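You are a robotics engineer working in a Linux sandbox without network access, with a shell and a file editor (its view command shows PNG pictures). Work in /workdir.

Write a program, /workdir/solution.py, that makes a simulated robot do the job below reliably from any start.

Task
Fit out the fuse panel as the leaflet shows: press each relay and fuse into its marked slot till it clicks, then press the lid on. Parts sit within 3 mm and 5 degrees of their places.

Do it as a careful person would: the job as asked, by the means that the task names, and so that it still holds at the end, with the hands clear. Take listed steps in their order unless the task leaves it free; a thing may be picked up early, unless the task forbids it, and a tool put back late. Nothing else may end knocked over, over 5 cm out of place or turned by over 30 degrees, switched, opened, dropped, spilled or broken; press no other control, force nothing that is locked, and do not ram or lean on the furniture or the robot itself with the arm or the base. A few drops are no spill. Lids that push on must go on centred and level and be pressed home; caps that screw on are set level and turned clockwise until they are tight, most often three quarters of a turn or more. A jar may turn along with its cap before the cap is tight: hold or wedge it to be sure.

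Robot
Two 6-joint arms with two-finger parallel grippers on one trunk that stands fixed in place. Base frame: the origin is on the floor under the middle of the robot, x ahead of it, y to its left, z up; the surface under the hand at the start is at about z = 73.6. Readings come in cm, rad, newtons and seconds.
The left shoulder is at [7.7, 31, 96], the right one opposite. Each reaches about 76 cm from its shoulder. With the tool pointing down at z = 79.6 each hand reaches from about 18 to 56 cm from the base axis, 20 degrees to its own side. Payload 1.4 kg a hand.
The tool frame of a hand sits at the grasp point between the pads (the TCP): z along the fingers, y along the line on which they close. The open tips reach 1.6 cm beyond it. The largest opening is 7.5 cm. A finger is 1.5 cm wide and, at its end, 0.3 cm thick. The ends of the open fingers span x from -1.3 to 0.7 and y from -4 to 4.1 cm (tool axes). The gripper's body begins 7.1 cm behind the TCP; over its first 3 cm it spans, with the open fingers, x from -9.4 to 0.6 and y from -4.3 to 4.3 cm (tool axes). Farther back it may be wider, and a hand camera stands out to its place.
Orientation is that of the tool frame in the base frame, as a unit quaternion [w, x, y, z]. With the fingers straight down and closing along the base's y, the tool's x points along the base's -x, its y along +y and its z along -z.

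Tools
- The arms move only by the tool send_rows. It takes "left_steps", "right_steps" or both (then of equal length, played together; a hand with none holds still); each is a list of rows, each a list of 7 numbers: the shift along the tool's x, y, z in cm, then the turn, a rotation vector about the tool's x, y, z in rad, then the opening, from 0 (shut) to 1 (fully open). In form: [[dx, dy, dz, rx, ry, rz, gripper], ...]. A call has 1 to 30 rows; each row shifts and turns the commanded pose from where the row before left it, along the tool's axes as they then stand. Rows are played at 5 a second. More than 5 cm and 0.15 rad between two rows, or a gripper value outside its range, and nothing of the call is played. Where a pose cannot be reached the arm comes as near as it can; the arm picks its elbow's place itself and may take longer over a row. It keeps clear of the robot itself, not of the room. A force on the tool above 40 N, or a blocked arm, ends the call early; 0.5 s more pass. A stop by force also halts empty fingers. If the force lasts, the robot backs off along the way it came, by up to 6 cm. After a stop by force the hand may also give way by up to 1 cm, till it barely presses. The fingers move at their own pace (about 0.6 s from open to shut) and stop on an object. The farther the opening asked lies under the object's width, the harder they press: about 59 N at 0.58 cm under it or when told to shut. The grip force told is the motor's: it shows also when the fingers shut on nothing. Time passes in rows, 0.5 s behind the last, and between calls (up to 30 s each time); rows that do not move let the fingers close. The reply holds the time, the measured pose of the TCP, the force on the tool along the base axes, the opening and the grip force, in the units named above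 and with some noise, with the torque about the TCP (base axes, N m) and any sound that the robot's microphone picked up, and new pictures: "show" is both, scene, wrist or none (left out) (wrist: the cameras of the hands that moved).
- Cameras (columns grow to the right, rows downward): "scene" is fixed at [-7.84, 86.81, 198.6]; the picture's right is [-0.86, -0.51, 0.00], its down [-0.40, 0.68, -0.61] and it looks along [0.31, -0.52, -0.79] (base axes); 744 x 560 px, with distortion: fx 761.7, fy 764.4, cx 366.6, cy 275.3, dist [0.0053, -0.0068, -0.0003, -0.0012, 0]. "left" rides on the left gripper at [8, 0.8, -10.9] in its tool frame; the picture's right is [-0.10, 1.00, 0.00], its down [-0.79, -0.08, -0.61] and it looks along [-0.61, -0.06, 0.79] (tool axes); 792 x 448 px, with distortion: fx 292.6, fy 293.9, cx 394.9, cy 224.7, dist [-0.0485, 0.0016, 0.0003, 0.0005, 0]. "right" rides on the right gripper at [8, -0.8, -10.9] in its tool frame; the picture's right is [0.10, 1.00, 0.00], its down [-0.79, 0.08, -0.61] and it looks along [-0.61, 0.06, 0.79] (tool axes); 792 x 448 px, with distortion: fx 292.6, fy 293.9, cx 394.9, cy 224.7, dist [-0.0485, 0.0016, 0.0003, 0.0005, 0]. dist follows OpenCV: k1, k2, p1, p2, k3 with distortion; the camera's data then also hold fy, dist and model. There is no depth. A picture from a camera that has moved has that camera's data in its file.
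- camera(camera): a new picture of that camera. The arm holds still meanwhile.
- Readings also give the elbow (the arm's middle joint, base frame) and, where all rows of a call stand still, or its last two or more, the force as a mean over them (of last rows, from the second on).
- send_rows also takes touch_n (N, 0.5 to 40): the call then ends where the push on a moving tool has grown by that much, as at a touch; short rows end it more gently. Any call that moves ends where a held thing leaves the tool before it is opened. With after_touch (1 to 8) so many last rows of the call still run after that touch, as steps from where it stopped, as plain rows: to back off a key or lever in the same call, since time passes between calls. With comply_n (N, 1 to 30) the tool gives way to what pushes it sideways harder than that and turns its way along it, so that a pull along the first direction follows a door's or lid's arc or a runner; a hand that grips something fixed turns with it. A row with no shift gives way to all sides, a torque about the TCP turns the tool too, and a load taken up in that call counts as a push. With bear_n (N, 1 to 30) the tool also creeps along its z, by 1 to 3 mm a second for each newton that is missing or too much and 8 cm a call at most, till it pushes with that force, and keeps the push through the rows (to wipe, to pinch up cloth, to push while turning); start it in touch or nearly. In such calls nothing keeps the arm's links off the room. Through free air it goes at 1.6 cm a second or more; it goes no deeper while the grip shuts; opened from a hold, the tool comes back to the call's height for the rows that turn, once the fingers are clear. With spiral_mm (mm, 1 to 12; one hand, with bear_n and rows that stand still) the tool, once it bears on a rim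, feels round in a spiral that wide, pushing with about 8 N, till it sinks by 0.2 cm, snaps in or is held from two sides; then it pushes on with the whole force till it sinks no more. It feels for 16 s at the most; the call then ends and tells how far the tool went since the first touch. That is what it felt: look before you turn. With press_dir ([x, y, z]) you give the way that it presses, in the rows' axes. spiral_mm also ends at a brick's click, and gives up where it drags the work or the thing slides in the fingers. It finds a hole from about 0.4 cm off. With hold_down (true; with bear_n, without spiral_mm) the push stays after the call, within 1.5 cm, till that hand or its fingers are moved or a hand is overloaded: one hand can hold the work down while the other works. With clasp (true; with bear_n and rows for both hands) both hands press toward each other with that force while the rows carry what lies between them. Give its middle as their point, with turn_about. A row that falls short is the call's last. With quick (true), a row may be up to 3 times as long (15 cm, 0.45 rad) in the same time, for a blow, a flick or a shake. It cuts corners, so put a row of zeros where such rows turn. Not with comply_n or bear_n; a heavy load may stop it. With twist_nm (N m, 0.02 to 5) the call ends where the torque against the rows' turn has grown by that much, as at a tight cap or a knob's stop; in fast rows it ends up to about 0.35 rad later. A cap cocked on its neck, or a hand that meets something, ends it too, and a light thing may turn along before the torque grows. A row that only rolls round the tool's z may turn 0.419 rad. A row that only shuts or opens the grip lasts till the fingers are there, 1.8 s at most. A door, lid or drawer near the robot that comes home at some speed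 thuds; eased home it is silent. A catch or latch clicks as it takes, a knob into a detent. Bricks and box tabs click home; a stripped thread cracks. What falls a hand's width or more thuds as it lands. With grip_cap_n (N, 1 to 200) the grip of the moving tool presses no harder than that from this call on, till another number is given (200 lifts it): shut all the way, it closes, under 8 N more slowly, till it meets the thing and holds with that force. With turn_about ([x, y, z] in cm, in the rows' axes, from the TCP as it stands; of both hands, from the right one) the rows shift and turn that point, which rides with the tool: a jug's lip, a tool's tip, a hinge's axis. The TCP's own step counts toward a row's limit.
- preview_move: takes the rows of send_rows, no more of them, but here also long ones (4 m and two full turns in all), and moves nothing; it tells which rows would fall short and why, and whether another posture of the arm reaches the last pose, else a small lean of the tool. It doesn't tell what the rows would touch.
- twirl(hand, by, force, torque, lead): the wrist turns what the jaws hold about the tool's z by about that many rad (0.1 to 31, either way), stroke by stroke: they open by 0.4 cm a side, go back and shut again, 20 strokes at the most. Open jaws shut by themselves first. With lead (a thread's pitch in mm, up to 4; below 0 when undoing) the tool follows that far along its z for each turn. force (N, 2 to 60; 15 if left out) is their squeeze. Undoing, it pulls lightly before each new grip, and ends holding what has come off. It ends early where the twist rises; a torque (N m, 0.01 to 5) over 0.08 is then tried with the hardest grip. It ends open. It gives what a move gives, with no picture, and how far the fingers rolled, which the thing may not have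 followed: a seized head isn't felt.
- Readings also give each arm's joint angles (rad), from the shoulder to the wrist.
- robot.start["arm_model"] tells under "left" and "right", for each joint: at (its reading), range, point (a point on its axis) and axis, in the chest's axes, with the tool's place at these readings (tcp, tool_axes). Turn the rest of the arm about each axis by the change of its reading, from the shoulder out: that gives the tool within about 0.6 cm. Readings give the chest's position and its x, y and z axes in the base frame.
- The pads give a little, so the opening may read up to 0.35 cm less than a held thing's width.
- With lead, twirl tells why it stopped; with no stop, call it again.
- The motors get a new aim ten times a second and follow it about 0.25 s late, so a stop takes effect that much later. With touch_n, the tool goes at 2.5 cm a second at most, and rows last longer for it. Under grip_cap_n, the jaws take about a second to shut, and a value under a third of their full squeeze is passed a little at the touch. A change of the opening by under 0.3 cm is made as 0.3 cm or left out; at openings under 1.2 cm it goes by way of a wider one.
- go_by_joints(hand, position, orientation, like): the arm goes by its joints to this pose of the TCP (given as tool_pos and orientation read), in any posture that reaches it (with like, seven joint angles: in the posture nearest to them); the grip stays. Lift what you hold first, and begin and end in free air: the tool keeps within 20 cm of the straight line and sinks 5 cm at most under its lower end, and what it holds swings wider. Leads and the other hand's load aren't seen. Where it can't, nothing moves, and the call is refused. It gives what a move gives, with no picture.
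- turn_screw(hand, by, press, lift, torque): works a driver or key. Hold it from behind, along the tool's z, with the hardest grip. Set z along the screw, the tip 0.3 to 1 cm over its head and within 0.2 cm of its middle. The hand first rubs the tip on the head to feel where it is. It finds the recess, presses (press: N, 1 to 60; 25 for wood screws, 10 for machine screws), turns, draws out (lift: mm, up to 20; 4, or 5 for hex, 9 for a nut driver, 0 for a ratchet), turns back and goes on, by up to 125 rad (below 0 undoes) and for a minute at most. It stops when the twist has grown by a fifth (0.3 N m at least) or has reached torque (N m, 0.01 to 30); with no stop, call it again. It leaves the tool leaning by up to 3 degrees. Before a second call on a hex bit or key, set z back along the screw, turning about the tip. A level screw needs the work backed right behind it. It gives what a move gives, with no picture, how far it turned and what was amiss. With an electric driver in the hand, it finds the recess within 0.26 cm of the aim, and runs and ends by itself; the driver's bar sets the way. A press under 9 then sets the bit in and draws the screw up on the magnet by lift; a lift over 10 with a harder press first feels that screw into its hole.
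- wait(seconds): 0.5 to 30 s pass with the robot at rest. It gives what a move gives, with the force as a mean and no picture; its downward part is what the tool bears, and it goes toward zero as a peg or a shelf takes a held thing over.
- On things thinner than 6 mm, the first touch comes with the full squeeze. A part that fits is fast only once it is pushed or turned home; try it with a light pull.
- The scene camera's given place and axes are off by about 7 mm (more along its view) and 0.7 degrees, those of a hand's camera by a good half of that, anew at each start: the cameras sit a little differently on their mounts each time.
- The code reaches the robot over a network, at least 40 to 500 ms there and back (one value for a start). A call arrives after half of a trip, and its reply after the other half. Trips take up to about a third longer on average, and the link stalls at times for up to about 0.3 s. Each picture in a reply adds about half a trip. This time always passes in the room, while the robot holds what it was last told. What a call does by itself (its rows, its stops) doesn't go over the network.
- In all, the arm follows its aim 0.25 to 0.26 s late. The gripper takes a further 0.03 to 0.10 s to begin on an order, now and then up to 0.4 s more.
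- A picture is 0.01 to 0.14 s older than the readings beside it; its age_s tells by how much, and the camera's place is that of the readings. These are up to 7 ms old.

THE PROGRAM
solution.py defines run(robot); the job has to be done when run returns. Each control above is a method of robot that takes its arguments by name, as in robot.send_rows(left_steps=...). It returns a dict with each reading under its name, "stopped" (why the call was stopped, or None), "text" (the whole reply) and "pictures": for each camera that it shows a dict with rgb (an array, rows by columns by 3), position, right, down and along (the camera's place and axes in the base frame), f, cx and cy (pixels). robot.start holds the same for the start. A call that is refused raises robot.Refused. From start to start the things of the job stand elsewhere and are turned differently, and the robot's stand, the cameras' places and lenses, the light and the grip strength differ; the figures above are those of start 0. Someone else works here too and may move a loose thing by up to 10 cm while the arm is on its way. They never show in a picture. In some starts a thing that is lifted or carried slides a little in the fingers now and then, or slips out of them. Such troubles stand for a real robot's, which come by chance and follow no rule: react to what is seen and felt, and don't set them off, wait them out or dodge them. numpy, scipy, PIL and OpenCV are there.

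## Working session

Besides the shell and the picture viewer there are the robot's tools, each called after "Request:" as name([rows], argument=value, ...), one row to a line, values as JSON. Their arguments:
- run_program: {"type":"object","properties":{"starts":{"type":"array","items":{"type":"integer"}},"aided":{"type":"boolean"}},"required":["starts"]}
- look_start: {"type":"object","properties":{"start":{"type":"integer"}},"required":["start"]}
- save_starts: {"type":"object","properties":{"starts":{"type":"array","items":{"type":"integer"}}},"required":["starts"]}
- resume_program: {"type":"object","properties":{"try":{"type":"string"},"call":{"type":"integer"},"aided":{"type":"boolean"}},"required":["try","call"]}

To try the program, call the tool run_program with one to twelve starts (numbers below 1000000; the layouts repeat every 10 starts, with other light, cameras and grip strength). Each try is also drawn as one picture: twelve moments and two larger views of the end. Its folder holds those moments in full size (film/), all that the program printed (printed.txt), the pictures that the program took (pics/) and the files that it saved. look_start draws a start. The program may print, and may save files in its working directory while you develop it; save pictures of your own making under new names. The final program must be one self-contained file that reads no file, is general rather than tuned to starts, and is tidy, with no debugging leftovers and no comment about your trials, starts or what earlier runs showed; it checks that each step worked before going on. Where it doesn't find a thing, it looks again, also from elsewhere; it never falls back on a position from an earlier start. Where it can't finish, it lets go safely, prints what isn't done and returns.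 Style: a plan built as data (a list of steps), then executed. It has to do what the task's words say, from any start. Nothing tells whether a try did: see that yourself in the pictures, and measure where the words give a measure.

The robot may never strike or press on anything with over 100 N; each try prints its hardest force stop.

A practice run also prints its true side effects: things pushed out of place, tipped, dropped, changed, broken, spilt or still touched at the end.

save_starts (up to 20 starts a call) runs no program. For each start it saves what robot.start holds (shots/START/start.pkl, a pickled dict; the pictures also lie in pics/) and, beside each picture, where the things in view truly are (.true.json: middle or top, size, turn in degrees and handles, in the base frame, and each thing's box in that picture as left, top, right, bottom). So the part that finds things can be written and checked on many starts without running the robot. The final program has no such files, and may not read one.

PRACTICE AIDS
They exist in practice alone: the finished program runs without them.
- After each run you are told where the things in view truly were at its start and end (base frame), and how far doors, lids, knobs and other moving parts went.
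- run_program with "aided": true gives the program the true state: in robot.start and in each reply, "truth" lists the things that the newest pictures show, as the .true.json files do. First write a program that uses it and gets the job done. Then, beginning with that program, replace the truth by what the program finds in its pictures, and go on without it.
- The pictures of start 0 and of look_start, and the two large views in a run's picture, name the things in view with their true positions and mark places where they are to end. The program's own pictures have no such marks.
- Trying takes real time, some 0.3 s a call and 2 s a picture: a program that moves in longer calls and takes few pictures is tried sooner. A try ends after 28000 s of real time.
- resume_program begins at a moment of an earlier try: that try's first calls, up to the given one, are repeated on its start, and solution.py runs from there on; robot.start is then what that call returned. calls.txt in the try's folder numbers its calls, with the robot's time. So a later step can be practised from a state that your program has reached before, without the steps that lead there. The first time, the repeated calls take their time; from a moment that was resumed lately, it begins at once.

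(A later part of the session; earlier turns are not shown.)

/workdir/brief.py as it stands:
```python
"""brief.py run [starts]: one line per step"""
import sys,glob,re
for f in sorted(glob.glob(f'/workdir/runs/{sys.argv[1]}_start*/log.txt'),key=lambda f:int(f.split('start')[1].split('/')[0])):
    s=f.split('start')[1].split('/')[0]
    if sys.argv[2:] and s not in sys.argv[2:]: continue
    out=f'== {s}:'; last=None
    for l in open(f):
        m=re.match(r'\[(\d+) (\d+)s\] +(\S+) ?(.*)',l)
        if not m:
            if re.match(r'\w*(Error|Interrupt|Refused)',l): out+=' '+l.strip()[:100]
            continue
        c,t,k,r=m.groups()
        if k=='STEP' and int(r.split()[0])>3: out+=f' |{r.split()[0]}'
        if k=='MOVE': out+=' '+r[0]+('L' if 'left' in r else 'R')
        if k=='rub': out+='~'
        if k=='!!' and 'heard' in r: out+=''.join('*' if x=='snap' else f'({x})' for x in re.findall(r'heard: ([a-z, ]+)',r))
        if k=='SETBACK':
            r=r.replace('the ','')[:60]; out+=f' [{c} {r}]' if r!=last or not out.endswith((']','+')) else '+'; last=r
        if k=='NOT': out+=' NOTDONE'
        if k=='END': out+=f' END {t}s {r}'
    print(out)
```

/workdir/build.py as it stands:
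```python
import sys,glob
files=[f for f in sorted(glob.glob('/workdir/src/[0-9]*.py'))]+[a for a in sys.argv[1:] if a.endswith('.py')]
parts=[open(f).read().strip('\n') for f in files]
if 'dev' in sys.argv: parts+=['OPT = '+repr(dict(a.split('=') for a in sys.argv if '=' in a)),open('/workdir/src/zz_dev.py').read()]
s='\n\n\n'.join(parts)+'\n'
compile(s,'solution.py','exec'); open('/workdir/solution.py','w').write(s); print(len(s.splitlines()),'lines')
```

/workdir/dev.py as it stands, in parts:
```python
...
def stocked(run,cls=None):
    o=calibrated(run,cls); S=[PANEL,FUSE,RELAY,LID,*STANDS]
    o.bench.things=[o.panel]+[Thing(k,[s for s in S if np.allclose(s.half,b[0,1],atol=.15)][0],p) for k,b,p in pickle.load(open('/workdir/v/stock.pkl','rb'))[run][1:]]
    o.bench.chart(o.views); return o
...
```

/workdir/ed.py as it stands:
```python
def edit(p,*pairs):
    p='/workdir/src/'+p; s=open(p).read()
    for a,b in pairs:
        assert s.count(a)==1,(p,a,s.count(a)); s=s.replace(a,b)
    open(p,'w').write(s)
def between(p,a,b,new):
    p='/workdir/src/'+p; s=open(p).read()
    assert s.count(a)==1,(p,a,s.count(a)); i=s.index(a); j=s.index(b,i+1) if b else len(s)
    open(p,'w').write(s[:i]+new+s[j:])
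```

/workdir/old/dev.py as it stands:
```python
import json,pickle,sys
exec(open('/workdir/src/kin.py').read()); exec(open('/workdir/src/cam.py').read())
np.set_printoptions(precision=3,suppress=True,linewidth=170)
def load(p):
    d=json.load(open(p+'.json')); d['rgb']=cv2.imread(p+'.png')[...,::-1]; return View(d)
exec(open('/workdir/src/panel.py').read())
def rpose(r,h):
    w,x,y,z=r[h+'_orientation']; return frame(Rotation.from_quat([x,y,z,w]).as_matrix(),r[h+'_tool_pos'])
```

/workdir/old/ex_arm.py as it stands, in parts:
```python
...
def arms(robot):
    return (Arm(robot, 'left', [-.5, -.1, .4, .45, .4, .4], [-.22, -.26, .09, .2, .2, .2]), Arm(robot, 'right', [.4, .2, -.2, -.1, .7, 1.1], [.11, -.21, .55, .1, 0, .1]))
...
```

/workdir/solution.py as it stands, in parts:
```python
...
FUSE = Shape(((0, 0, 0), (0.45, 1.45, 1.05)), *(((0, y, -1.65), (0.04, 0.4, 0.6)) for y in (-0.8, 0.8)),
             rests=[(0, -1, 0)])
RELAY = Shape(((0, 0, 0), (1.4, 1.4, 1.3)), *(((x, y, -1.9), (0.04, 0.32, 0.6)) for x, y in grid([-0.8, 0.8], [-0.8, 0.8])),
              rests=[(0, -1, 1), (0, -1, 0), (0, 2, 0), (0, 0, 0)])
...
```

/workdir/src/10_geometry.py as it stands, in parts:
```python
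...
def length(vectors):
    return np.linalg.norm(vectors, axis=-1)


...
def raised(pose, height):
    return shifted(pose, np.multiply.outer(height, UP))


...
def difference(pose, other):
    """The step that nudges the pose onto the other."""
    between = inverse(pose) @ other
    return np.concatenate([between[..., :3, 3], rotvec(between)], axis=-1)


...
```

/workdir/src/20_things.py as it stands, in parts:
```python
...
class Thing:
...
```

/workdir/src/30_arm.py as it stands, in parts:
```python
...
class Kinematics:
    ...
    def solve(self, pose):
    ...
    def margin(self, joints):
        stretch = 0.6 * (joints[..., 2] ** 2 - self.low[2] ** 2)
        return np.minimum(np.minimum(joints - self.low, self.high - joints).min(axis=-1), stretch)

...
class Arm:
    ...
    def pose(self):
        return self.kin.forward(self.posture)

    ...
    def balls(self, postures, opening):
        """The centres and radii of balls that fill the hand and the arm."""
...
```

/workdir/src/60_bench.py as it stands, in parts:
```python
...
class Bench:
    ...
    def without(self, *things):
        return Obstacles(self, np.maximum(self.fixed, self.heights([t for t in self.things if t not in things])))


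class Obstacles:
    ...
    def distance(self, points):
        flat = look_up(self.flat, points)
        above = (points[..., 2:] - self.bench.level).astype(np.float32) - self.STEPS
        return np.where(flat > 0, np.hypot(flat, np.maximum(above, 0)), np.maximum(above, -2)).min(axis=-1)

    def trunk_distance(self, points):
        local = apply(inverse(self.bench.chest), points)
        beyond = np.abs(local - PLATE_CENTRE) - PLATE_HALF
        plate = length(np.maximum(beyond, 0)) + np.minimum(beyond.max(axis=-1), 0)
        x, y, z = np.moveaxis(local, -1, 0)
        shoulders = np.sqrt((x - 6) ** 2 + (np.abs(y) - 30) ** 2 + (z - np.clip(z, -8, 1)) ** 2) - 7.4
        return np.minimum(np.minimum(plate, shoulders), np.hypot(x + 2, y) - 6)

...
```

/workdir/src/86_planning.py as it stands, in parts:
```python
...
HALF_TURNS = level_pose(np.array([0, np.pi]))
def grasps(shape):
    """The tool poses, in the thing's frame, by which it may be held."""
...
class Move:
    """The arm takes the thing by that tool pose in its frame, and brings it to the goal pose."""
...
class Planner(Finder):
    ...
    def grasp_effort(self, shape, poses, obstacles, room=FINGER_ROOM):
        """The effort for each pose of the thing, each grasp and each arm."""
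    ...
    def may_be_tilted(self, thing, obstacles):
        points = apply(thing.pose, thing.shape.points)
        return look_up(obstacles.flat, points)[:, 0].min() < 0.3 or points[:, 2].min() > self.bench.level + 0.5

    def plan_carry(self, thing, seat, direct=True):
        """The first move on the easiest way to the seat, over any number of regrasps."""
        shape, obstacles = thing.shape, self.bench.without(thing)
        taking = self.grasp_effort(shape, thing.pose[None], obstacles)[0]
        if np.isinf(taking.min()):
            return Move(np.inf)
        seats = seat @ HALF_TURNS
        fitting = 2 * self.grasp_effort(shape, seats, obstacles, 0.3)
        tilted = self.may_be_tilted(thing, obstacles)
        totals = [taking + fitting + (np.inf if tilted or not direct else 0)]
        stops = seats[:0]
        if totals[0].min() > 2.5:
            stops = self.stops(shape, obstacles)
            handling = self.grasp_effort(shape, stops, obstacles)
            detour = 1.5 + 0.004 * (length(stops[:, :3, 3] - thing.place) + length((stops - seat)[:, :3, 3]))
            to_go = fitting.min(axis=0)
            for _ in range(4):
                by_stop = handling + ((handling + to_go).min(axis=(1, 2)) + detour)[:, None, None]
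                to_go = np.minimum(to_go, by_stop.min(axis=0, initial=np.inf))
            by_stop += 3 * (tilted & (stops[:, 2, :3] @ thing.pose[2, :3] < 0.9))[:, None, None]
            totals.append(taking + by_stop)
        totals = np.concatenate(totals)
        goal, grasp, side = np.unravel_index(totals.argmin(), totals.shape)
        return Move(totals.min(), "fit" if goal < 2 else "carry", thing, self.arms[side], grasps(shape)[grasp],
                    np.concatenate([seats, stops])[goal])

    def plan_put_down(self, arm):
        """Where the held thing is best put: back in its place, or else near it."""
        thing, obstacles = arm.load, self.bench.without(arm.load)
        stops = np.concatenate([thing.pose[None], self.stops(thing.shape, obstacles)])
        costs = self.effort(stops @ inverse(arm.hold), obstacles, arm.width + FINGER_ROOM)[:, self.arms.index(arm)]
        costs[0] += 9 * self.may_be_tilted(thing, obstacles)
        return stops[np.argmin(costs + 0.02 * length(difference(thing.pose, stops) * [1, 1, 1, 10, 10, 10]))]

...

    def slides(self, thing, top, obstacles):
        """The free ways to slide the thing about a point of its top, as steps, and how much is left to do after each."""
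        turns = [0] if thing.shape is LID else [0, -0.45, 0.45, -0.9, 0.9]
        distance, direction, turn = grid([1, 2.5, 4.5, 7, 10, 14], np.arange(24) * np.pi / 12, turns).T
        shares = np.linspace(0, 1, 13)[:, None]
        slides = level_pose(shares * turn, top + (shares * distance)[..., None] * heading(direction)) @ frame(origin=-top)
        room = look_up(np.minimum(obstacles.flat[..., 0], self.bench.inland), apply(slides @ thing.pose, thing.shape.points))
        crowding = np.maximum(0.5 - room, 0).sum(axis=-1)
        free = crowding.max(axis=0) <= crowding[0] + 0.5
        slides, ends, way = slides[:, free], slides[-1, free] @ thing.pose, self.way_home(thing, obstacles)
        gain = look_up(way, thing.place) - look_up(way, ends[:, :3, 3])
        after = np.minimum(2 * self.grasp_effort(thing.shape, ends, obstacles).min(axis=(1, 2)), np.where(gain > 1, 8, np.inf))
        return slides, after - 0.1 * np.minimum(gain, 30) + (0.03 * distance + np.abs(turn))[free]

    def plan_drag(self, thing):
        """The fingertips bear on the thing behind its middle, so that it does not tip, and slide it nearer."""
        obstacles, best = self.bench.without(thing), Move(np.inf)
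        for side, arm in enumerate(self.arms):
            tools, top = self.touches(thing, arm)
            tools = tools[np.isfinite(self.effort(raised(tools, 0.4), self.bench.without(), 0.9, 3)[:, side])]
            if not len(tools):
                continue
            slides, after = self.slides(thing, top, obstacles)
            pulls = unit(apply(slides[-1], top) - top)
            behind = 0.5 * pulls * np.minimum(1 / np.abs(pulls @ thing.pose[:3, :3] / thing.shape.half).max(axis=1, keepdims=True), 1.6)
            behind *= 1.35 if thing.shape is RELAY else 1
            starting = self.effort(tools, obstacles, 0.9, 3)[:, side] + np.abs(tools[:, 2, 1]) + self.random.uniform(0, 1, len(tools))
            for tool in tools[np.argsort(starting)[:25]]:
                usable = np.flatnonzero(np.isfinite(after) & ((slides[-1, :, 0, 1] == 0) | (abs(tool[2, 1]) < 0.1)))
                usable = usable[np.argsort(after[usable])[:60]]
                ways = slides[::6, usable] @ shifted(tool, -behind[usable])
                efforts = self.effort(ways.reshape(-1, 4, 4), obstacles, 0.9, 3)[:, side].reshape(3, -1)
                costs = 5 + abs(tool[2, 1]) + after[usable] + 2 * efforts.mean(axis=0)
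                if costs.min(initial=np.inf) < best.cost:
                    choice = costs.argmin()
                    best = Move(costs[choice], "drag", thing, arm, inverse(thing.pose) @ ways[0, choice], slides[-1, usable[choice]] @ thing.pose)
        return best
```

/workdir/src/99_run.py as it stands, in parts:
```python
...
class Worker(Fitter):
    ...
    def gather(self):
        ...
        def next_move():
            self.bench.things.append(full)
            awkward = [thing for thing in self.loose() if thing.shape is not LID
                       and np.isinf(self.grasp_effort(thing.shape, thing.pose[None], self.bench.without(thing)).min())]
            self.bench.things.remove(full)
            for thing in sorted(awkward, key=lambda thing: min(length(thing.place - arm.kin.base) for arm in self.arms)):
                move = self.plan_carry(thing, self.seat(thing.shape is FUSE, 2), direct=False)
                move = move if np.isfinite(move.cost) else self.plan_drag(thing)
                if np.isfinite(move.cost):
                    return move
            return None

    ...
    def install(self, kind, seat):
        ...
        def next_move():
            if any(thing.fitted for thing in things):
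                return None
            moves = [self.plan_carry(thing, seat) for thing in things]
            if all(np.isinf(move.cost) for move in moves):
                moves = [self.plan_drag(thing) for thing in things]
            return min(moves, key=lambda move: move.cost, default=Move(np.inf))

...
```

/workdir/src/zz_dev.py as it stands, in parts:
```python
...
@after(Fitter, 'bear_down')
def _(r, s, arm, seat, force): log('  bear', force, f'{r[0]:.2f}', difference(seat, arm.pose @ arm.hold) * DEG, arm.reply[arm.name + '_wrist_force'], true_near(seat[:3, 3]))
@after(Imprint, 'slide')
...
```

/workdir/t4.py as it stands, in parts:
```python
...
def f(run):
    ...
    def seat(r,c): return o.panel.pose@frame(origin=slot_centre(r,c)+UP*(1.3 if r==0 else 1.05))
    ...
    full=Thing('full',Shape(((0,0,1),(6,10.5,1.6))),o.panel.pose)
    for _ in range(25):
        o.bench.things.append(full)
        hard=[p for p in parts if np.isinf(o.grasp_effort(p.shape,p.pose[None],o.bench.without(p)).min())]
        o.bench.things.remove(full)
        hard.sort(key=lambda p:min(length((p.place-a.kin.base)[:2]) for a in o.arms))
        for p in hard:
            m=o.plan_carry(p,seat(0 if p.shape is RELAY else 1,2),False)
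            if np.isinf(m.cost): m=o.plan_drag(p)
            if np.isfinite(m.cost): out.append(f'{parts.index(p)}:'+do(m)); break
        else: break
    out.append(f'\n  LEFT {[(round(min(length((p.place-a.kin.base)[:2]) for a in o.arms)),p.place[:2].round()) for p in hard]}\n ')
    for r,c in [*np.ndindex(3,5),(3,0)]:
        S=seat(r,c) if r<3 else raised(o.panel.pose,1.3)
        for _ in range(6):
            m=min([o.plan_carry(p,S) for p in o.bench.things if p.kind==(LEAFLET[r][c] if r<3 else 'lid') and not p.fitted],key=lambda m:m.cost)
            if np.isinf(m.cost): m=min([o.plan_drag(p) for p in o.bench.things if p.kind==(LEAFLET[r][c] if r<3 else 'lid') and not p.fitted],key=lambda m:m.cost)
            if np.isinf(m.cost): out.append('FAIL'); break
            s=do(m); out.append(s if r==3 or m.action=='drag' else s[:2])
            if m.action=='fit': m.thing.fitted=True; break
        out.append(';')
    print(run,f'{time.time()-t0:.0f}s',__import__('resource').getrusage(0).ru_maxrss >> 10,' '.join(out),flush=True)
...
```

```bash
cd /workdir && cat > t6.py <<'E'
from dev import *
o=stocked(sys.argv[1],Worker); o.bench.things=o.bench.things[:4]
for r,c in np.ndindex(3,5):
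    sh=FUSE if r else RELAY; seats=o.seat(r,c)@HALF_TURNS; ob=o.bench.without()
    tools=seats[0]@grasps(sh); E=o.grasp_effort(sh,seats[:1],ob,.3)[0].min(1); out=[]
    for T,e in zip(tools,E):
        lean=round(np.degrees(np.arctan2(-T[2,0],-T[2,2])))
        if r and (50<lean<66 or -66<lean<-20):
            a=min(o.arms,key=lambda a:length(T[:3,3]-a.kin.base)); q=a.kin.solve(raised(T,np.array([0,5.]))); m=a.kin.margin(q).min()
            if np.isfinite(e): out.append(f'{lean}:{e:.1f}')
            elif m>.05:
                ce,ra=a.balls(q,3.2); d=(ob.distance(ce)-ra).min(0); t=(ob.trunk_distance(ce)-np.clip(ra+.4,2,3.9)).min(0); t[-7:-4]=9
                out.append(f'{lean}:(ob{d.argmin()} {d.min():.1f} tr{t.argmin()-len(t)} {t.min():.1f})')
            elif m>-.15: out.append(f'{lean}:(j{np.minimum(q-a.kin.low,a.kin.high-q).min(0).argmin()} {m:.2f})')
    if r: print(r,c,*out)
    o.bench.things.append(Thing('',sh,seats[0],True))
print(o.arms[0].kin.low,o.arms[0].kin.high,o.arms[0].kin.links,o.arms[0].kin.wrist)
E
python3 t6.py 011_start4;python3 t6.py 011_start1
```

```text
1 0 -24:(j3 -0.10) 53:(ob0 0.5 tr-9 -2.1) 65:(ob0 0.4 tr-9 -1.9)
1 1 -24:(j3 -0.11) 53:1.1 65:1.1
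1 2 53:0.6 65:0.8
1 3 53:0.6 65:0.7
1 4 53:0.5 65:0.6
2 0 -24:2.2 -34:(j3 -0.13) 53:(ob0 0.5 tr-9 -2.7) 65:(j2 -0.03)
2 1 -24:2.5 -34:(j3 -0.15) 53:(ob0 0.5 tr-9 -2.1) 65:(j2 0.01)
2 2 -24:2.8 53:0.8 65:1.4
2 3 -24:(j3 0.03) 53:0.6 65:0.9
2 4 -24:(j3 -0.03) 53:0.6 65:0.7
[-3.01 -1.53  0.15 -1.27 -1.56 -2.04] [2.6  2.07 2.82 1.8  1.51 2.08] [ 2.   26.4  25.22  7.39] [ -4.4   -0.   -16.64]
1 0 53:0.5 65:0.6 -24:1.7 -34:1.4 -43:1.8 -53:(j5 0.04) -65:(j5 -0.07)
1 1 53:0.5 65:0.6 -24:(j5 0.01) -34:(j5 0.03) -43:(j5 0.03) -53:(j5 -0.00) -65:(j5 -0.12)
1 2 53:0.5 65:0.6 -24:(j5 -0.04) -34:(j5 -0.02) -43:(j5 -0.02) -53:(j5 -0.06)
1 3 53:0.5 65:0.6 -24:(j5 -0.10) -34:(j5 -0.08) -43:(j5 -0.08) -53:(j5 -0.12)
1 4 53:0.5 65:0.6
2 0 53:0.5 65:0.6 -24:0.8 -34:0.8 -43:0.8 -53:(ob3 0.2 tr-7 9.0) -65:(ob3 -0.4 tr-7 9.0)
2 1 53:0.5 65:0.6 -24:1.0 -34:0.9 -43:0.9 -53:(ob3 0.2 tr-7 9.0) -65:(ob3 -0.4 tr-7 9.0)
2 2 53:0.5 65:0.6 -24:1.4 -34:1.1 -43:1.0 -53:(ob16 0.2 tr-7 9.0) -65:(j5 0.04)
2 3 -24:(j3 -0.05) 53:0.5 65:0.6 -24:(j5 0.02) -34:1.7 -43:1.4 -53:(ob3 0.2 tr-7 9.0) -65:(j5 -0.02)
2 4 -24:2.8 53:0.5 65:0.6 -24:(j5 -0.04) -34:(j5 -0.01) -43:(j5 0.01) -53:(j5 0.00) -65:(j5 -0.09)
[-3.02 -1.54  0.15 -1.26 -1.55 -2.04] [2.59 2.06 2.81 1.81 1.53 2.07] [ 2.   26.4  25.23  7.39] [ -4.4    0.   -16.63]
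```

```bash
cd /workdir && cat > /tmp/a.py <<'E'
from ed import *
between('86_planning.py','    def plan_carry(self','    def plan_put_down','''    def outlook(self, thing, seat, obstacles, regrasps=True):
        """The goals for the held thing, the two seats first, and the effort to go by each goal, grasp and arm."""
        shape, seats = thing.shape, seat @ HALF_TURNS
        fitting = 2 * self.grasp_effort(shape, seats, obstacles, 0.3)
        if not regrasps:
            return seats, fitting
        stops, to_go = self.stops(shape, obstacles), fitting.min(axis=0)
        handling = self.grasp_effort(shape, stops, obstacles)
        detour = 1.5 + 0.004 * (length(stops[:, :3, 3] - thing.place) + length((stops - seat)[:, :3, 3]))
        for _ in range(4):
            by_stop = handling + ((handling + to_go).min(axis=(1, 2)) + detour)[:, None, None]
            to_go = np.minimum(to_go, by_stop.min(axis=0, initial=np.inf))
        return np.concatenate([seats, stops]), np.concatenate([fitting, by_stop])

    def plan_carry(self, thing, seat, direct=True):
        """The first move on the easiest way to the seat, over any number of regrasps."""
        obstacles = self.bench.without(thing)
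        taking = self.grasp_effort(thing.shape, thing.pose[None], obstacles)[0]
        if np.isinf(taking.min()):
            return Move(np.inf)
        tilted = self.may_be_tilted(thing, obstacles)
        for regrasps in (False, True):
            goals, efforts = self.outlook(thing, seat, obstacles, regrasps)
            totals = taking + efforts + 3 * (tilted & (goals[:, 2, :3] @ thing.pose[2, :3] < 0.9))[:, None, None]
            totals[:2] += 9 * tilted if direct else np.inf
            if totals.min() < 2.5:
                break
        goal, grasp, side = np.unravel_index(totals.argmin(), totals.shape)
        return Move(totals.min(), "fit" if goal < 2 else "carry", thing, self.arms[side], grasps(thing.shape)[grasp], goals[goal])

''')
edit('86_planning.py',
("def slides(self, thing, top, obstacles):","def slides(self, thing, top, obstacles, to_go):"),
("        after = np.minimum(2 * self.grasp_effort(thing.shape, ends, obstacles).min(axis=(1, 2)), np.where(gain > 1, 8, np.inf))\n",
 "        after = (2 * self.grasp_effort(thing.shape, ends, obstacles) + 0.3 * to_go).min(axis=(1, 2))\n        after = np.minimum(after, np.where(gain > 1, 9, np.inf))\n"),
("def plan_drag(self, thing):","def plan_drag(self, thing, seat):"),
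("""        obstacles, best = self.bench.without(thing), Move(np.inf)
""","""        obstacles, best = self.bench.without(thing), Move(np.inf)
        to_go = self.outlook(thing, seat, obstacles)[1].min(axis=0)
"""),
("            if not len(tools):\n","            if not len(tools) or np.isinf(to_go.min()):\n"),
("self.slides(thing, top, obstacles)","self.slides(thing, top, obstacles, to_go)"))
edit('99_run.py',("""                move = self.plan_carry(thing, self.seat(thing.shape is FUSE, 2), direct=False)
                move = move if np.isfinite(move.cost) else self.plan_drag(thing)
""","""                seat = self.seat(thing.shape is FUSE, 2)
                move = self.plan_carry(thing, seat, direct=False)
                move = move if np.isfinite(move.cost) else self.plan_drag(thing, seat)
"""),("self.plan_drag(thing) for","self.plan_drag(thing, seat) for"))
edit('zz_dev.py',("f'{r[0]:.2f}', difference(seat, arm.pose","f'{r:.2f}', difference(seat, arm.pose"))
E
python3 - < /tmp/a.py; sed -i 's/m=o.plan_drag(p)/m=o.plan_drag(p,seat(0 if p.shape is RELAY else 1,2))/; s/\[o.plan_drag(p) for/[o.plan_drag(p,S) for/' t4.py; sed -i "s/if k=='rub': out+='~'/if k=='rub': out+='~'\n        if k=='SLID': out+='(slid)'/" brief.py; python3 t4.py 011_start{3,8}; rm cache/*; python3 build.py dev setbacks=16 cap=1900; free -m
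```

```text
011_start3 29s 209 14:dr(-17,-17|6.8)[17 d14 t0.0 r0.0] 6:dl(17,17|6.3)[44 d7 t0.0 r0.0] 4:dl(40,40|6.3)[53 d10 t0.0 r0.0] 7:dl(40,40|7.2)[61 d10 t0.5 r0.0] 8:dr(29,29|7.5)[61 d10 t0.0 r0.3] 1:dl(40,40|6.5)[66 d14 t0.0 r0.4] 9:dl(40,40|6.5)[66 d14 t0.0 r0.4] 
  LEFT []
  cr fl ; cr cr fr ; cr fr ; cr fr ; cr cr fr ; cr fr ; cl fr ; fl ; cl fr ; cl fr ; fl ; cl fl ; cl fl ; cr fr ; cl fr ; fr(34,34|0.7) ;
011_start8 30s 212 13:cr(37,37|10.6) 7:dl(52,52|5.7)[62 d14 t0.0 r0.0] 3:dl(25,25|11.5)[71 d4 t0.0 r0.7] 
  LEFT [(77, array([83., 30.])), (77, array([80.,  7.])), (81, array([86., 23.])), (82, array([86., 16.]))]
  FAIL ; cl cl fl ; cr cr fr ; cr cr fr ; cr fr ; cl fl ; cr fl ; FAIL ; cl fr ; FAIL ; fl ; cl fl ; cr fl ; FAIL ; FAIL ; cr(53,53|3.3) fr(65,65|1.0) ;
1979 lines
               total        used        free      shared  buff/cache   available
Mem:            3984         402        3286          13         524        3582
Swap:              0           0           0
```

Request:
run_program(starts=[20,11,2,43,14,5,6,57,18,19], aided=true)

```text
start 20: the program ran to its end; ended at 1597 s after 597 calls; force stops 0; side effects: none; picture: runs/019_start20/film.png
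truly, at the start (base frame, cm): relay middle [39.7, -37.4, 76.2], turned 27.0 degrees; relay middle [57.3, -38.9, 76.2], turned 147.0 degrees; relay middle [35.1, -19.0, 76.2], turned 5.0 degrees; relay middle [36.6, -58.9, 76.2], turned 79.0 degrees; relay middle [28.4, -37.3, 76.2], turned 34.0 degrees; maxi fuse middle [35.6, 13.7, 75.2], turned -39.0 degrees; maxi fuse middle [65.3, -20.5, 75.2], turned 76.0 degrees; maxi fuse middle [38.3, 21.3, 75.2], turned 20.0 degrees; maxi fuse middle [57.6, 9.0, 75.2], turned 12.0 degrees; maxi fuse middle [33.3, 8.0, 75.2], turned 89.0 degrees; maxi fuse middle [64.8, 3.6, 75.2], turned 125.0 degrees; maxi fuse middle [67.3, -4.5, 75.2], turned -127.0 degrees; maxi fuse middle [35.6, -8.5, 75.2], turned 99.0 degrees; maxi fuse middle [58.9, 23.2, 75.2], turned 10.0 degrees; maxi fuse middle [40.4, 28.1, 75.2], turned 60.0 degrees; fuse panel lid middle [74.1, -56.0, 78.3], turned 52.0 degrees
truly, at the end (base frame, cm): relay middle [57.2, -12.2, 79.5], turned -84.0 degrees; relay middle [57.6, -16.6, 79.5], turned 96.0 degrees; relay middle [58.5, -25.4, 79.5], turned -84.0 degrees; relay middle [58.0, -21.0, 79.6], turned 96.0 degrees; maxi fuse middle [52.8, -12.7, 79.3], turned 96.0 degrees; maxi fuse middle [53.2, -17.1, 79.3], turned 96.0 degrees; maxi fuse middle [53.7, -21.5, 79.3], turned 96.0 degrees; maxi fuse middle [54.1, -25.8, 79.3], turned 96.0 degrees; maxi fuse middle [49.7, -26.3, 79.3], turned 96.0 degrees; maxi fuse middle [48.9, -17.6, 79.3], turned 96.0 degrees; maxi fuse middle [48.4, -13.2, 79.3], turned 96.0 degrees; maxi fuse middle [49.3, -21.9, 79.3], turned 96.0 degrees; maxi fuse middle [48.0, -8.7, 79.3], turned 96.0 degrees; fuse panel lid middle [53.2, -17.1, 81.1], turned 96.0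 degrees; relay stand middle [48.8, -47.7, 75.7], turned -84.0 degrees

start 11: the program ran to its end; ended at 1429 s after 551 calls; force stops 0; side effects: none; picture: runs/019_start11/film.png
truly, at the start (base frame, cm): relay middle [36.7, -10.5, 75.2], turned 162.0 degrees; relay middle [52.5, -37.5, 75.2], turned 154.0 degrees; relay middle [35.4, -55.7, 75.2], turned -148.0 degrees; relay middle [37.9, -20.0, 75.2], turned -86.0 degrees; relay middle [46.5, -31.7, 75.2], turned -119.0 degrees; maxi fuse middle [38.1, 23.2, 74.3], turned -86.0 degrees; maxi fuse middle [69.7, -9.1, 74.3], turned -2.0 degrees; maxi fuse middle [57.5, 37.3, 74.3], turned 58.0 degrees; maxi fuse middle [74.0, 11.0, 74.3], turned 102.0 degrees; maxi fuse middle [67.1, 9.5, 74.3], turned 14.0 degrees; maxi fuse middle [40.1, 5.1, 74.3], turned -69.0 degrees; maxi fuse middle [52.9, 30.4, 74.3], turned -81.0 degrees; maxi fuse middle [30.1, 4.2, 74.3], turned -88.0 degrees; maxi fuse middle [41.3, -5.2, 74.3], turned 157.0 degrees; maxi fuse middle [40.0, 16.4, 74.3], turned 170.0 degrees; fuse panel lid middle [58.3, -56.3, 77.3], turned 87.0 degrees
truly, at the end (base frame, cm): relay middle [58.1, -3.5, 78.6], turned 80.0 degrees; relay middle [57.3, -7.9, 78.6], turned -100.0 degrees; relay middle [56.5, -12.2, 78.7], turned -100.0 degrees; relay middle [55.7, -16.6, 78.6], turned -100.0 degrees; relay middle [54.9, -20.9, 78.7], turned -100.0 degrees; maxi fuse middle [53.7, -2.8, 78.4], turned 80.0 degrees; maxi fuse middle [52.9, -7.1, 78.4], turned 80.0 degrees; maxi fuse middle [47.0, -15.0, 78.4], turned 80.0 degrees; maxi fuse middle [51.4, -15.8, 78.4], turned 80.0 degrees; maxi fuse middle [50.6, -20.1, 78.4], turned 80.0 degrees; maxi fuse middle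 [46.3, -19.3, 78.4], turned 80.0 degrees; maxi fuse middle [47.8, -10.6, 78.4], turned 80.0 degrees; maxi fuse middle [48.6, -6.3, 78.4], turned 80.0 degrees; maxi fuse middle [52.1, -11.5, 78.4], turned 80.0 degrees; maxi fuse middle [49.4, -2.0, 78.4], turned 80.0 degrees; fuse panel lid middle [52.2, -11.4, 80.2], turned 80.0 degrees

start 2: the program ran to its end; ended at 1722 s after 658 calls; force stops 0; side effects: none; picture: runs/019_start2/film.png
truly, at the start (base frame, cm): relay middle [30.0, -20.1, 75.7], turned -12.0 degrees; relay middle [48.4, -12.9, 76.0], turned -88.0 degrees; relay middle [31.3, -29.7, 75.7], turned -85.0 degrees; relay middle [35.6, 3.1, 75.7], turned 49.0 degrees; relay middle [32.3, -3.8, 75.7], turned -63.0 degrees; maxi fuse middle [67.2, -4.5, 74.7], turned -4.0 degrees; maxi fuse middle [54.7, 19.0, 74.7], turned 167.0 degrees; maxi fuse middle [70.7, 31.8, 74.7], turned -97.0 degrees; maxi fuse middle [61.1, 27.0, 74.7], turned 154.0 degrees; maxi fuse middle [37.7, 11.1, 74.7], turned 102.0 degrees; maxi fuse middle [26.7, 9.8, 74.7], turned 3.0 degrees; maxi fuse middle [63.4, 13.6, 74.7], turned -16.0 degrees; maxi fuse middle [41.0, 19.0, 74.7], turned 96.0 degrees; maxi fuse middle [61.0, 21.6, 74.7], turned 175.0 degrees; maxi fuse middle [26.9, 43.6, 74.7], turned -27.0 degrees; fuse panel lid middle [64.0, -30.3, 77.8], turned 96.0 degrees
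truly, at the end (base frame, cm): relay middle [55.4, 10.9, 79.1], turned 92.0 degrees; relay middle [55.5, 6.5, 79.1], turned 92.0 degrees; relay middle [55.6, 2.1, 79.1], turned -88.0 degrees; relay middle [55.8, -2.3, 79.1], turned -88.0 degrees; relay middle [55.9, -6.7, 79.1], turned -88.0 degrees; maxi fuse middle [51.5, -6.8, 78.8], turned 92.0 degrees; maxi fuse middle [51.4, -2.4, 78.8], turned 92.0 degrees; maxi fuse middle [47.0, -2.6, 78.8], turned 92.0 degrees; maxi fuse middle [51.1, 6.4, 78.8], turned 92.0 degrees; maxi fuse middle [51.0, 10.8, 78.8], turned 92.0 degrees; maxi fuse middle [46.6, 10.7, 78.8], turned 92.0 degrees; maxi fuse middle [46.8, 1.8, 78.8], turned 92.0 degrees; maxi fuse middle [46.7, 6.3, 78.8], turned 92.0 degrees; maxi fuse middle [51.2, 2.0, 78.8], turned 92.0 degrees; maxi fuse middle [47.1, -6.9, 78.8], turned 92.0 degrees; fuse panel lid middle [51.2, 2.0, 80.6], turned 92.0 degrees

start 43: the program ran to its end; ended at 1763 s after 618 calls; force stops 0; side effects: none; picture: runs/019_start43/film.png
truly, at the start (base frame, cm): relay middle [66.7, -20.9, 75.6], turned -143.0 degrees; relay middle [27.5, -27.6, 75.6], turned -157.0 degrees; relay middle [26.6, -35.1, 75.6], turned -144.0 degrees; relay middle [33.9, -6.6, 75.6], turned -27.0 degrees; relay middle [56.1, -23.5, 75.7], turned -131.0 degrees; maxi fuse middle [42.3, 10.1, 74.6], turned 100.0 degrees; maxi fuse middle [66.8, 42.2, 74.6], turned 94.0 degrees; maxi fuse middle [42.3, 41.8, 74.6], turned -22.0 degrees; maxi fuse middle [75.4, 19.6, 74.6], turned -88.0 degrees; maxi fuse middle [63.2, 34.0, 74.6], turned 82.0 degrees; maxi fuse middle [33.0, 19.4, 74.6], turned -12.0 degrees; maxi fuse middle [68.3, 16.4, 74.6], turned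 -10.0 degrees; maxi fuse middle [49.0, 12.3, 74.6], turned -142.0 degrees; maxi fuse middle [70.7, -8.6, 74.6], turned 99.0 degrees; maxi fuse middle [71.1, 6.6, 74.6], turned -64.0 degrees; fuse panel lid middle [60.6, -39.7, 77.7], turned -96.0 degrees
truly, at the end (base frame, cm): relay middle [60.4, 1.1, 79.0], turned -100.0 degrees; relay middle [59.6, -3.3, 79.0], turned 80.0 degrees; relay middle [58.9, -7.7, 79.0], turned -100.0 degrees; relay middle [58.1, -12.0, 79.0], turned 80.0 degrees; relay middle [57.3, -16.3, 79.0], turned 80.0 degrees; maxi fuse middle [56.0, 1.8, 78.7], turned 80.0 degrees; maxi fuse middle [53.8, -11.2, 78.7], turned 80.0 degrees; maxi fuse middle [54.5, -6.9, 78.7], turned 80.0 degrees; maxi fuse middle [55.3, -2.6, 78.7], turned 80.0 degrees; maxi fuse middle [53.0, -15.6, 78.7], turned 80.0 degrees; maxi fuse middle [51.7, 2.6, 78.7], turned 80.0 degrees; maxi fuse middle [51.0, -1.8, 78.7], turned 80.0 degrees; fuse panel lid middle [54.5, -6.9, 80.5], turned -100.0 degrees; relay stand middle [42.0, -35.1, 75.1], turned -100.0 degrees

start 14: the program ran to its end; ended at 1902 s after 671 calls; force stops 0; side effects: none; picture: runs/019_start14/film.png
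truly, at the start (base frame, cm): relay middle [61.2, -24.4, 75.5], turned -150.0 degrees; relay middle [59.5, 5.4, 75.5], turned 91.0 degrees; relay middle [50.1, 7.2, 75.8], turned -61.0 degrees; relay middle [39.1, -12.5, 75.5], turned 53.0 degrees; relay middle [35.3, 13.0, 75.5], turned -123.0 degrees; maxi fuse middle [54.0, 46.6, 74.6], turned -128.0 degrees; maxi fuse middle [41.9, 8.2, 74.6], turned -168.0 degrees; maxi fuse middle [34.6, 19.7, 74.6], turned -11.0 degrees; maxi fuse middle [24.1, 41.0, 74.6], turned -115.0 degrees; maxi fuse middle [64.3, 28.3, 74.6], turned 4.0 degrees; maxi fuse middle [29.7, 31.6, 74.6], turned -37.0 degrees; maxi fuse middle [64.8, 56.4, 74.6], turned -52.0 degrees; maxi fuse middle [60.3, 63.2, 74.6], turned -103.0 degrees; maxi fuse middle [36.1, 34.9, 74.6], turned 113.0 degrees; maxi fuse middle [36.7, 26.8, 74.6], turned -159.0 degrees; fuse panel lid middle [76.7, -10.9, 77.6], turned -50.0 degrees
truly, at the end (base frame, cm): 
NOT DONE fit FAN into slot 2 of row 1 it is out of sight or reach
olution.py", line 1880, in note
    if os.path.exists('/workdir/STOP') or r['clock'] > s.start['clock'] + float(OPT.get('cap', 2400)) or len(SETBACKS) > int(OPT.get('setbacks', 20)): raise KeyboardInterrupt
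                                                                                                                                                       ^^^^^^^^^^^^^^^^^^^^^^^
KeyboardInterrupt

start 5: the program ran to its end; ended at 1478 s after 613 calls; force stops 2, the hardest at 40 N; side effects: none; picture: runs/019_start5/film.png
truly, at the start (base frame, cm): relay middle [48.6, -55.3, 74.7], turned -41.0 degrees; relay middle [35.5, -5.1, 74.7], turned 137.0 degrees; relay middle [26.5, -17.8, 74.7], turned -51.0 degrees; relay middle [62.3, -16.7, 74.7], turned 171.0 degrees; relay middle [42.5, -18.6, 74.9], turned -91.0 degrees; maxi fuse middle [37.9, 1.1, 73.7], turned -68.0 degrees; maxi fuse middle [34.9, -16.3, 73.7], turned 126.0 degrees; maxi fuse middle [36.9, 9.2, 73.7], turned -174.0 degrees; maxi fuse middle [61.6, 12.7, 73.7], turned 17.0 degrees; maxi fuse middle [57.0, 18.6, 73.7], turned 71.0 degrees; maxi fuse middle [31.6, 21.7, 73.7], turned 51.0 degrees; maxi fuse middle [50.7, 12.1, 73.7], turned 61.0 degrees; maxi fuse middle [61.1, 4.8, 73.7], turned -5.0 degrees; maxi fuse middle [68.4, 27.7, 73.7], turned -104.0 degrees; maxi fuse middle [58.3, 28.0, 73.7], turned -44.0 degrees; fuse panel lid middle [53.8, -32.8, 76.8], turned -89.0 degrees
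truly, at the end (base frame, cm): relay middle [54.3, -12.8, 78.1], turned -91.0 degrees; maxi fuse middle [49.9, -12.7, 77.8], turned 89.0 degrees; maxi fuse middle [45.6, -8.1, 77.8], turned 89.0 degrees; maxi fuse middle [45.5, -12.6, 77.8], turned 89.0 degrees; fuse panel lid middle [50.1, -3.9, 79.6], turned -91.0 degrees; relay stand middle [42.0, -33.7, 74.2], turned -91.0 degrees

start 6: the program ran to its end; ended at 1902 s after 641 calls; force stops 1, the hardest at 40 N; side effects: none; picture: runs/019_start6/film.png
truly, at the start (base frame, cm): relay middle [28.8, -45.6, 74.6], turned -131.0 degrees; relay middle [28.6, -55.7, 74.6], turned 110.0 degrees; relay middle [33.6, -34.0, 74.6], turned 7.0 degrees; relay middle [28.0, -63.8, 74.6], turned 160.0 degrees; relay middle [39.4, -66.1, 74.6], turned -1.0 degrees; maxi fuse middle [36.2, -11.8, 73.7], turned -8.0 degrees; maxi fuse middle [36.9, -3.6, 73.7], turned 18.0 degrees; maxi fuse middle [56.8, 29.6, 73.7], turned -10.0 degrees; maxi fuse middle [66.7, -12.7, 73.7], turned 34.0 degrees; maxi fuse middle [71.3, 1.7, 73.7], turned 132.0 degrees; maxi fuse middle [60.7, -2.3, 73.7], turned 91.0 degrees; maxi fuse middle [59.5, -28.4, 73.7], turned 101.0 degrees; maxi fuse middle [62.5, 3.9, 73.7], turned 96.0 degrees; maxi fuse middle [45.6, 23.8, 73.7], turned -117.0 degrees; maxi fuse middle [47.0, -2.1, 73.7], turned 79.0 degrees; fuse panel lid middle [61.5, -50.8, 76.7], turned -5.0 degrees
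truly, at the end (base frame, cm): relay middle [56.0, -12.3, 78.0], turned 82.0 degrees; relay middle [55.5, -16.7, 78.0], turned 82.0 degrees; relay middle [54.9, -21.0, 78.1], turned -97.0 degrees; relay middle [53.8, -29.8, 78.1], turned -97.0 degrees; relay middle [54.3, -25.4, 78.0], turned -97.0 degrees; maxi fuse middle [51.7, -11.8, 77.7], turned 83.0 degrees; maxi fuse middle [51.1, -16.1, 77.7], turned 83.0 degrees; maxi fuse middle [50.6, -20.4, 77.7], turned 83.0 degrees; maxi fuse middle [50.0, -24.9, 77.7], turned 83.0 degrees; maxi fuse middle [49.4, -29.2, 77.8], turned 83.0 degrees; maxi fuse middle [45.1, -28.7, 77.9], turned 83.0 degrees; maxi fuse middle [46.8, -15.6, 77.8], turned 83.0 degrees; maxi fuse middle [46.2, -19.9, 77.7], turned 83.0 degrees; maxi fuse middle [45.6, -24.3, 77.7], turned 83.0 degrees; maxi fuse middle [47.3, -11.1, 77.7], turned 83.0 degrees; fuse panel lid middle [61.5, -50.8, 76.7], turned -5.0 degrees
olution.py", line 1880, in note
    if os.path.exists('/workdir/STOP') or r['clock'] > s.start['clock'] + float(OPT.get('cap', 2400)) or len(SETBACKS) > int(OPT.get('setbacks', 20)): raise KeyboardInterrupt
                                                                                                                                                       ^^^^^^^^^^^^^^^^^^^^^^^
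KeyboardInterrupt

start 57: the program ran to its end; ended at 1900 s after 672 calls; force stops 0; side effects: none; picture: runs/019_start57/film.png
truly, at the start (base frame, cm): relay middle [54.0, -10.2, 76.1], turned 97.0 degrees; relay middle [49.1, -32.9, 76.1], turned 173.0 degrees; relay middle [47.4, -24.4, 76.1], turned 0.0 degrees; relay middle [62.6, -45.4, 76.1], turned -142.0 degrees; relay middle [53.9, 4.0, 76.1], turned -126.0 degrees; maxi fuse middle [53.4, 16.8, 75.2], turned 148.0 degrees; maxi fuse middle [53.3, 46.3, 75.2], turned -29.0 degrees; maxi fuse middle [74.5, 41.3, 75.2], turned 107.0 degrees; maxi fuse middle [41.1, 18.3, 75.2], turned 20.0 degrees; maxi fuse middle [54.6, -2.1, 75.2], turned 26.0 degrees; maxi fuse middle [69.9, 21.4, 75.2], turned 74.0 degrees; maxi fuse middle [51.0, 27.2, 75.2], turned 117.0 degrees; maxi fuse middle [69.6, 47.4, 75.2], turned 157.0 degrees; maxi fuse middle [78.3, 11.8, 75.2], turned 62.0 degrees; maxi fuse middle [42.4, 12.7, 75.2], turned 58.0 degrees; fuse panel lid middle [79.2, -31.8, 78.2], turned -67.0 degrees
truly, at the end (base frame, cm): relay middle [69.9, 10.9, 79.6], turned -81.0 degrees; relay middle [49.1, -32.9, 76.1], turned 173.0 degrees; relay middle [71.3, 2.3, 79.5], turned 99.0 degrees; relay middle [72.7, -6.5, 79.5], turned 99.0 degrees; relay middle [72.0, -2.2, 79.6], turned 99.0 degrees; maxi fuse middle [65.6, 10.3, 79.3], turned 99.0 degrees; maxi fuse middle [67.6, -2.8, 79.3], turned 99.0 degrees; maxi fuse middle [66.9, 1.6, 79.3], turned 99.0 degrees; maxi fuse middle [66.3, 5.9, 79.3], turned 99.0 degrees; maxi fuse middle [68.3, -7.2, 79.3], turned 99.0 degrees; maxi fuse middle [69.7, 19.1, 75.2], turned 75.0 degrees; maxi fuse middle [61.9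, 5.2, 79.3], turned 99.0 degrees; maxi fuse middle [68.8, 48.1, 75.2], turned 123.0 degrees; maxi fuse middle [78.3, 11.8, 75.2], turned 62.0 degrees; maxi fuse middle [61.2, 9.6, 79.3], turned 99.0 degrees; fuse panel lid middle [79.2, -31.8, 78.2], turned -67.0 degrees
NOT DONE fit FAN into slot 2 of row 1 it is out of sight or reach
olution.py", line 1880, in note
    if os.path.exists('/workdir/STOP') or r['clock'] > s.start['clock'] + float(OPT.get('cap', 2400)) or len(SETBACKS) > int(OPT.get('setbacks', 20)): raise KeyboardInterrupt
                                                                                                                                                       ^^^^^^^^^^^^^^^^^^^^^^^
KeyboardInterrupt

start 18: the program ran to its end; ended at 1279 s after 482 calls; force stops 0; side effects: none; picture: runs/019_start18/film.png
truly, at the start (base frame, cm): relay middle [47.5, -22.3, 75.3], turned -46.0 degrees; relay middle [31.2, -6.8, 75.3], turned -97.0 degrees; relay middle [52.9, -55.3, 75.3], turned -10.0 degrees; relay middle [39.4, -19.3, 75.3], turned -18.0 degrees; relay middle [34.2, -33.1, 75.3], turned -71.0 degrees; maxi fuse middle [71.3, 19.3, 74.3], turned 17.0 degrees; maxi fuse middle [32.7, -19.2, 74.3], turned 95.0 degrees; maxi fuse middle [67.3, 26.3, 74.3], turned 43.0 degrees; maxi fuse middle [60.8, 12.2, 74.3], turned -124.0 degrees; maxi fuse middle [40.9, 16.4, 74.3], turned -104.0 degrees; maxi fuse middle [65.6, 2.8, 74.3], turned -125.0 degrees; maxi fuse middle [49.8, 9.0, 74.5], turned 44.0 degrees; maxi fuse middle [40.8, 2.0, 74.3], turned -18.0 degrees; maxi fuse middle [71.4, 10.8, 74.3], turned 180.0 degrees; maxi fuse middle [28.1, 14.5, 74.3], turned -21.0 degrees; fuse panel lid middle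 [58.1, -35.0, 77.4], turned 87.0 degrees
truly, at the end (base frame, cm): relay middle [56.6, 2.5, 78.7], turned 88.0 degrees; relay middle [56.5, -1.8, 78.7], turned -92.0 degrees; relay middle [52.9, -55.3, 75.3], turned -10.0 degrees; relay middle [56.1, -10.7, 78.7], turned -92.0 degrees; relay middle [56.0, -15.1, 78.6], turned 88.0 degrees; maxi fuse middle [51.6, -14.9, 78.4], turned 88.0 degrees; maxi fuse middle [52.1, -1.7, 78.4], turned 88.0 degrees; maxi fuse middle [47.3, -10.3, 78.4], turned 88.0 degrees; maxi fuse middle [51.7, -10.5, 78.4], turned 88.0 degrees; maxi fuse middle [52.2, 2.7, 78.4], turned 88.0 degrees; maxi fuse middle [47.8, 2.9, 78.4], turned 88.0 degrees; maxi fuse middle [47.5, -5.9, 78.4], turned 88.0 degrees; maxi fuse middle [47.7, -1.5, 78.4], turned 88.0 degrees; maxi fuse middle [51.9, -6.1, 78.4], turned 88.0 degrees; maxi fuse middle [47.2, -14.7, 78.4], turned 88.0 degrees; fuse panel lid middle [51.9, -6.1, 80.2], turned 88.0 degrees
NOT DONE fit MAIN into slot 3 of row 1 it is out of sight or reach

start 19: the program ran to its end; ended at 1901 s after 669 calls; force stops 0; side effects: panel relay is still touched; picture: runs/019_start19/film.png
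truly, at the start (base frame, cm): relay middle [35.5, -18.9, 75.6], turned 26.0 degrees; relay middle [68.5, 9.4, 75.6], turned 136.0 degrees; relay middle [60.8, -19.9, 75.6], turned 13.0 degrees; relay middle [67.4, 18.1, 75.6], turned -8.0 degrees; relay middle [40.9, 0.0, 75.6], turned 15.0 degrees; maxi fuse middle [32.4, 17.8, 74.6], turned 128.0 degrees; maxi fuse middle [63.6, 25.0, 74.6], turned -169.0 degrees; maxi fuse middle [60.8, 43.4, 74.6], turned -80.0 degrees; maxi fuse middle [34.7, 24.4, 74.6], turned 99.0 degrees; maxi fuse middle [37.7, 10.3, 74.6], turned -55.0 degrees; maxi fuse middle [34.8, 32.1, 74.6], turned 153.0 degrees; maxi fuse middle [33.7, 45.8, 74.6], turned 160.0 degrees; maxi fuse middle [53.6, 52.8, 74.6], turned 19.0 degrees; maxi fuse middle [64.7, 32.5, 74.6], turned 68.0 degrees; maxi fuse middle [39.8, 19.3, 74.6], turned 39.0 degrees; fuse panel lid middle [78.8, -20.2, 77.7], turned -142.0 degrees
truly, at the end (base frame, cm): relay middle [55.8, 23.5, 79.0], turned 101.0 degrees; relay middle [56.7, 19.2, 79.0], turned 101.0 degrees; relay middle [57.4, 14.9, 79.9], turned -79.0 degrees; relay middle [29.0, -2.9, 75.6], turned -121.0 degrees; relay middle [40.9, 0.0, 75.6], turned 15.0 degrees; maxi fuse middle [32.4, 17.8, 74.6], turned 128.0 degrees; maxi fuse middle [57.2, 31.8, 74.6], turned -171.0 degrees; maxi fuse middle [60.8, 43.4, 74.6], turned -80.0 degrees; maxi fuse middle [34.7, 24.4, 74.6], turned 99.0 degrees; maxi fuse middle [37.7, 10.3, 74.6], turned -55.0 degrees; maxi fuse middle [34.8, 32.1, 74.6], turned 153.0 degrees; maxi fuse middle [33.7, 45.8, 74.6], turned 160.0 degrees; maxi fuse middle [53.6, 52.8, 74.6], turned 19.0 degrees; maxi fuse middle [64.7, 32.5, 74.6], turned 68.0 degrees; maxi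 fuse middle [39.8, 19.3, 74.6], turned 39.0 degrees; fuse panel lid middle [78.8, -20.2, 77.7], turned -142.0 degrees
olution.py", line 1880, in note
    if os.path.exists('/workdir/STOP') or r['clock'] > s.start['clock'] + float(OPT.get('cap', 2400)) or len(SETBACKS) > int(OPT.get('setbacks', 20)): raise KeyboardInterrupt
                                                                                                                                                       ^^^^^^^^^^^^^^^^^^^^^^^
KeyboardInterrupt
```

```bash
cd /workdir && python3 brief.py 017
```

```text
(no output)
```

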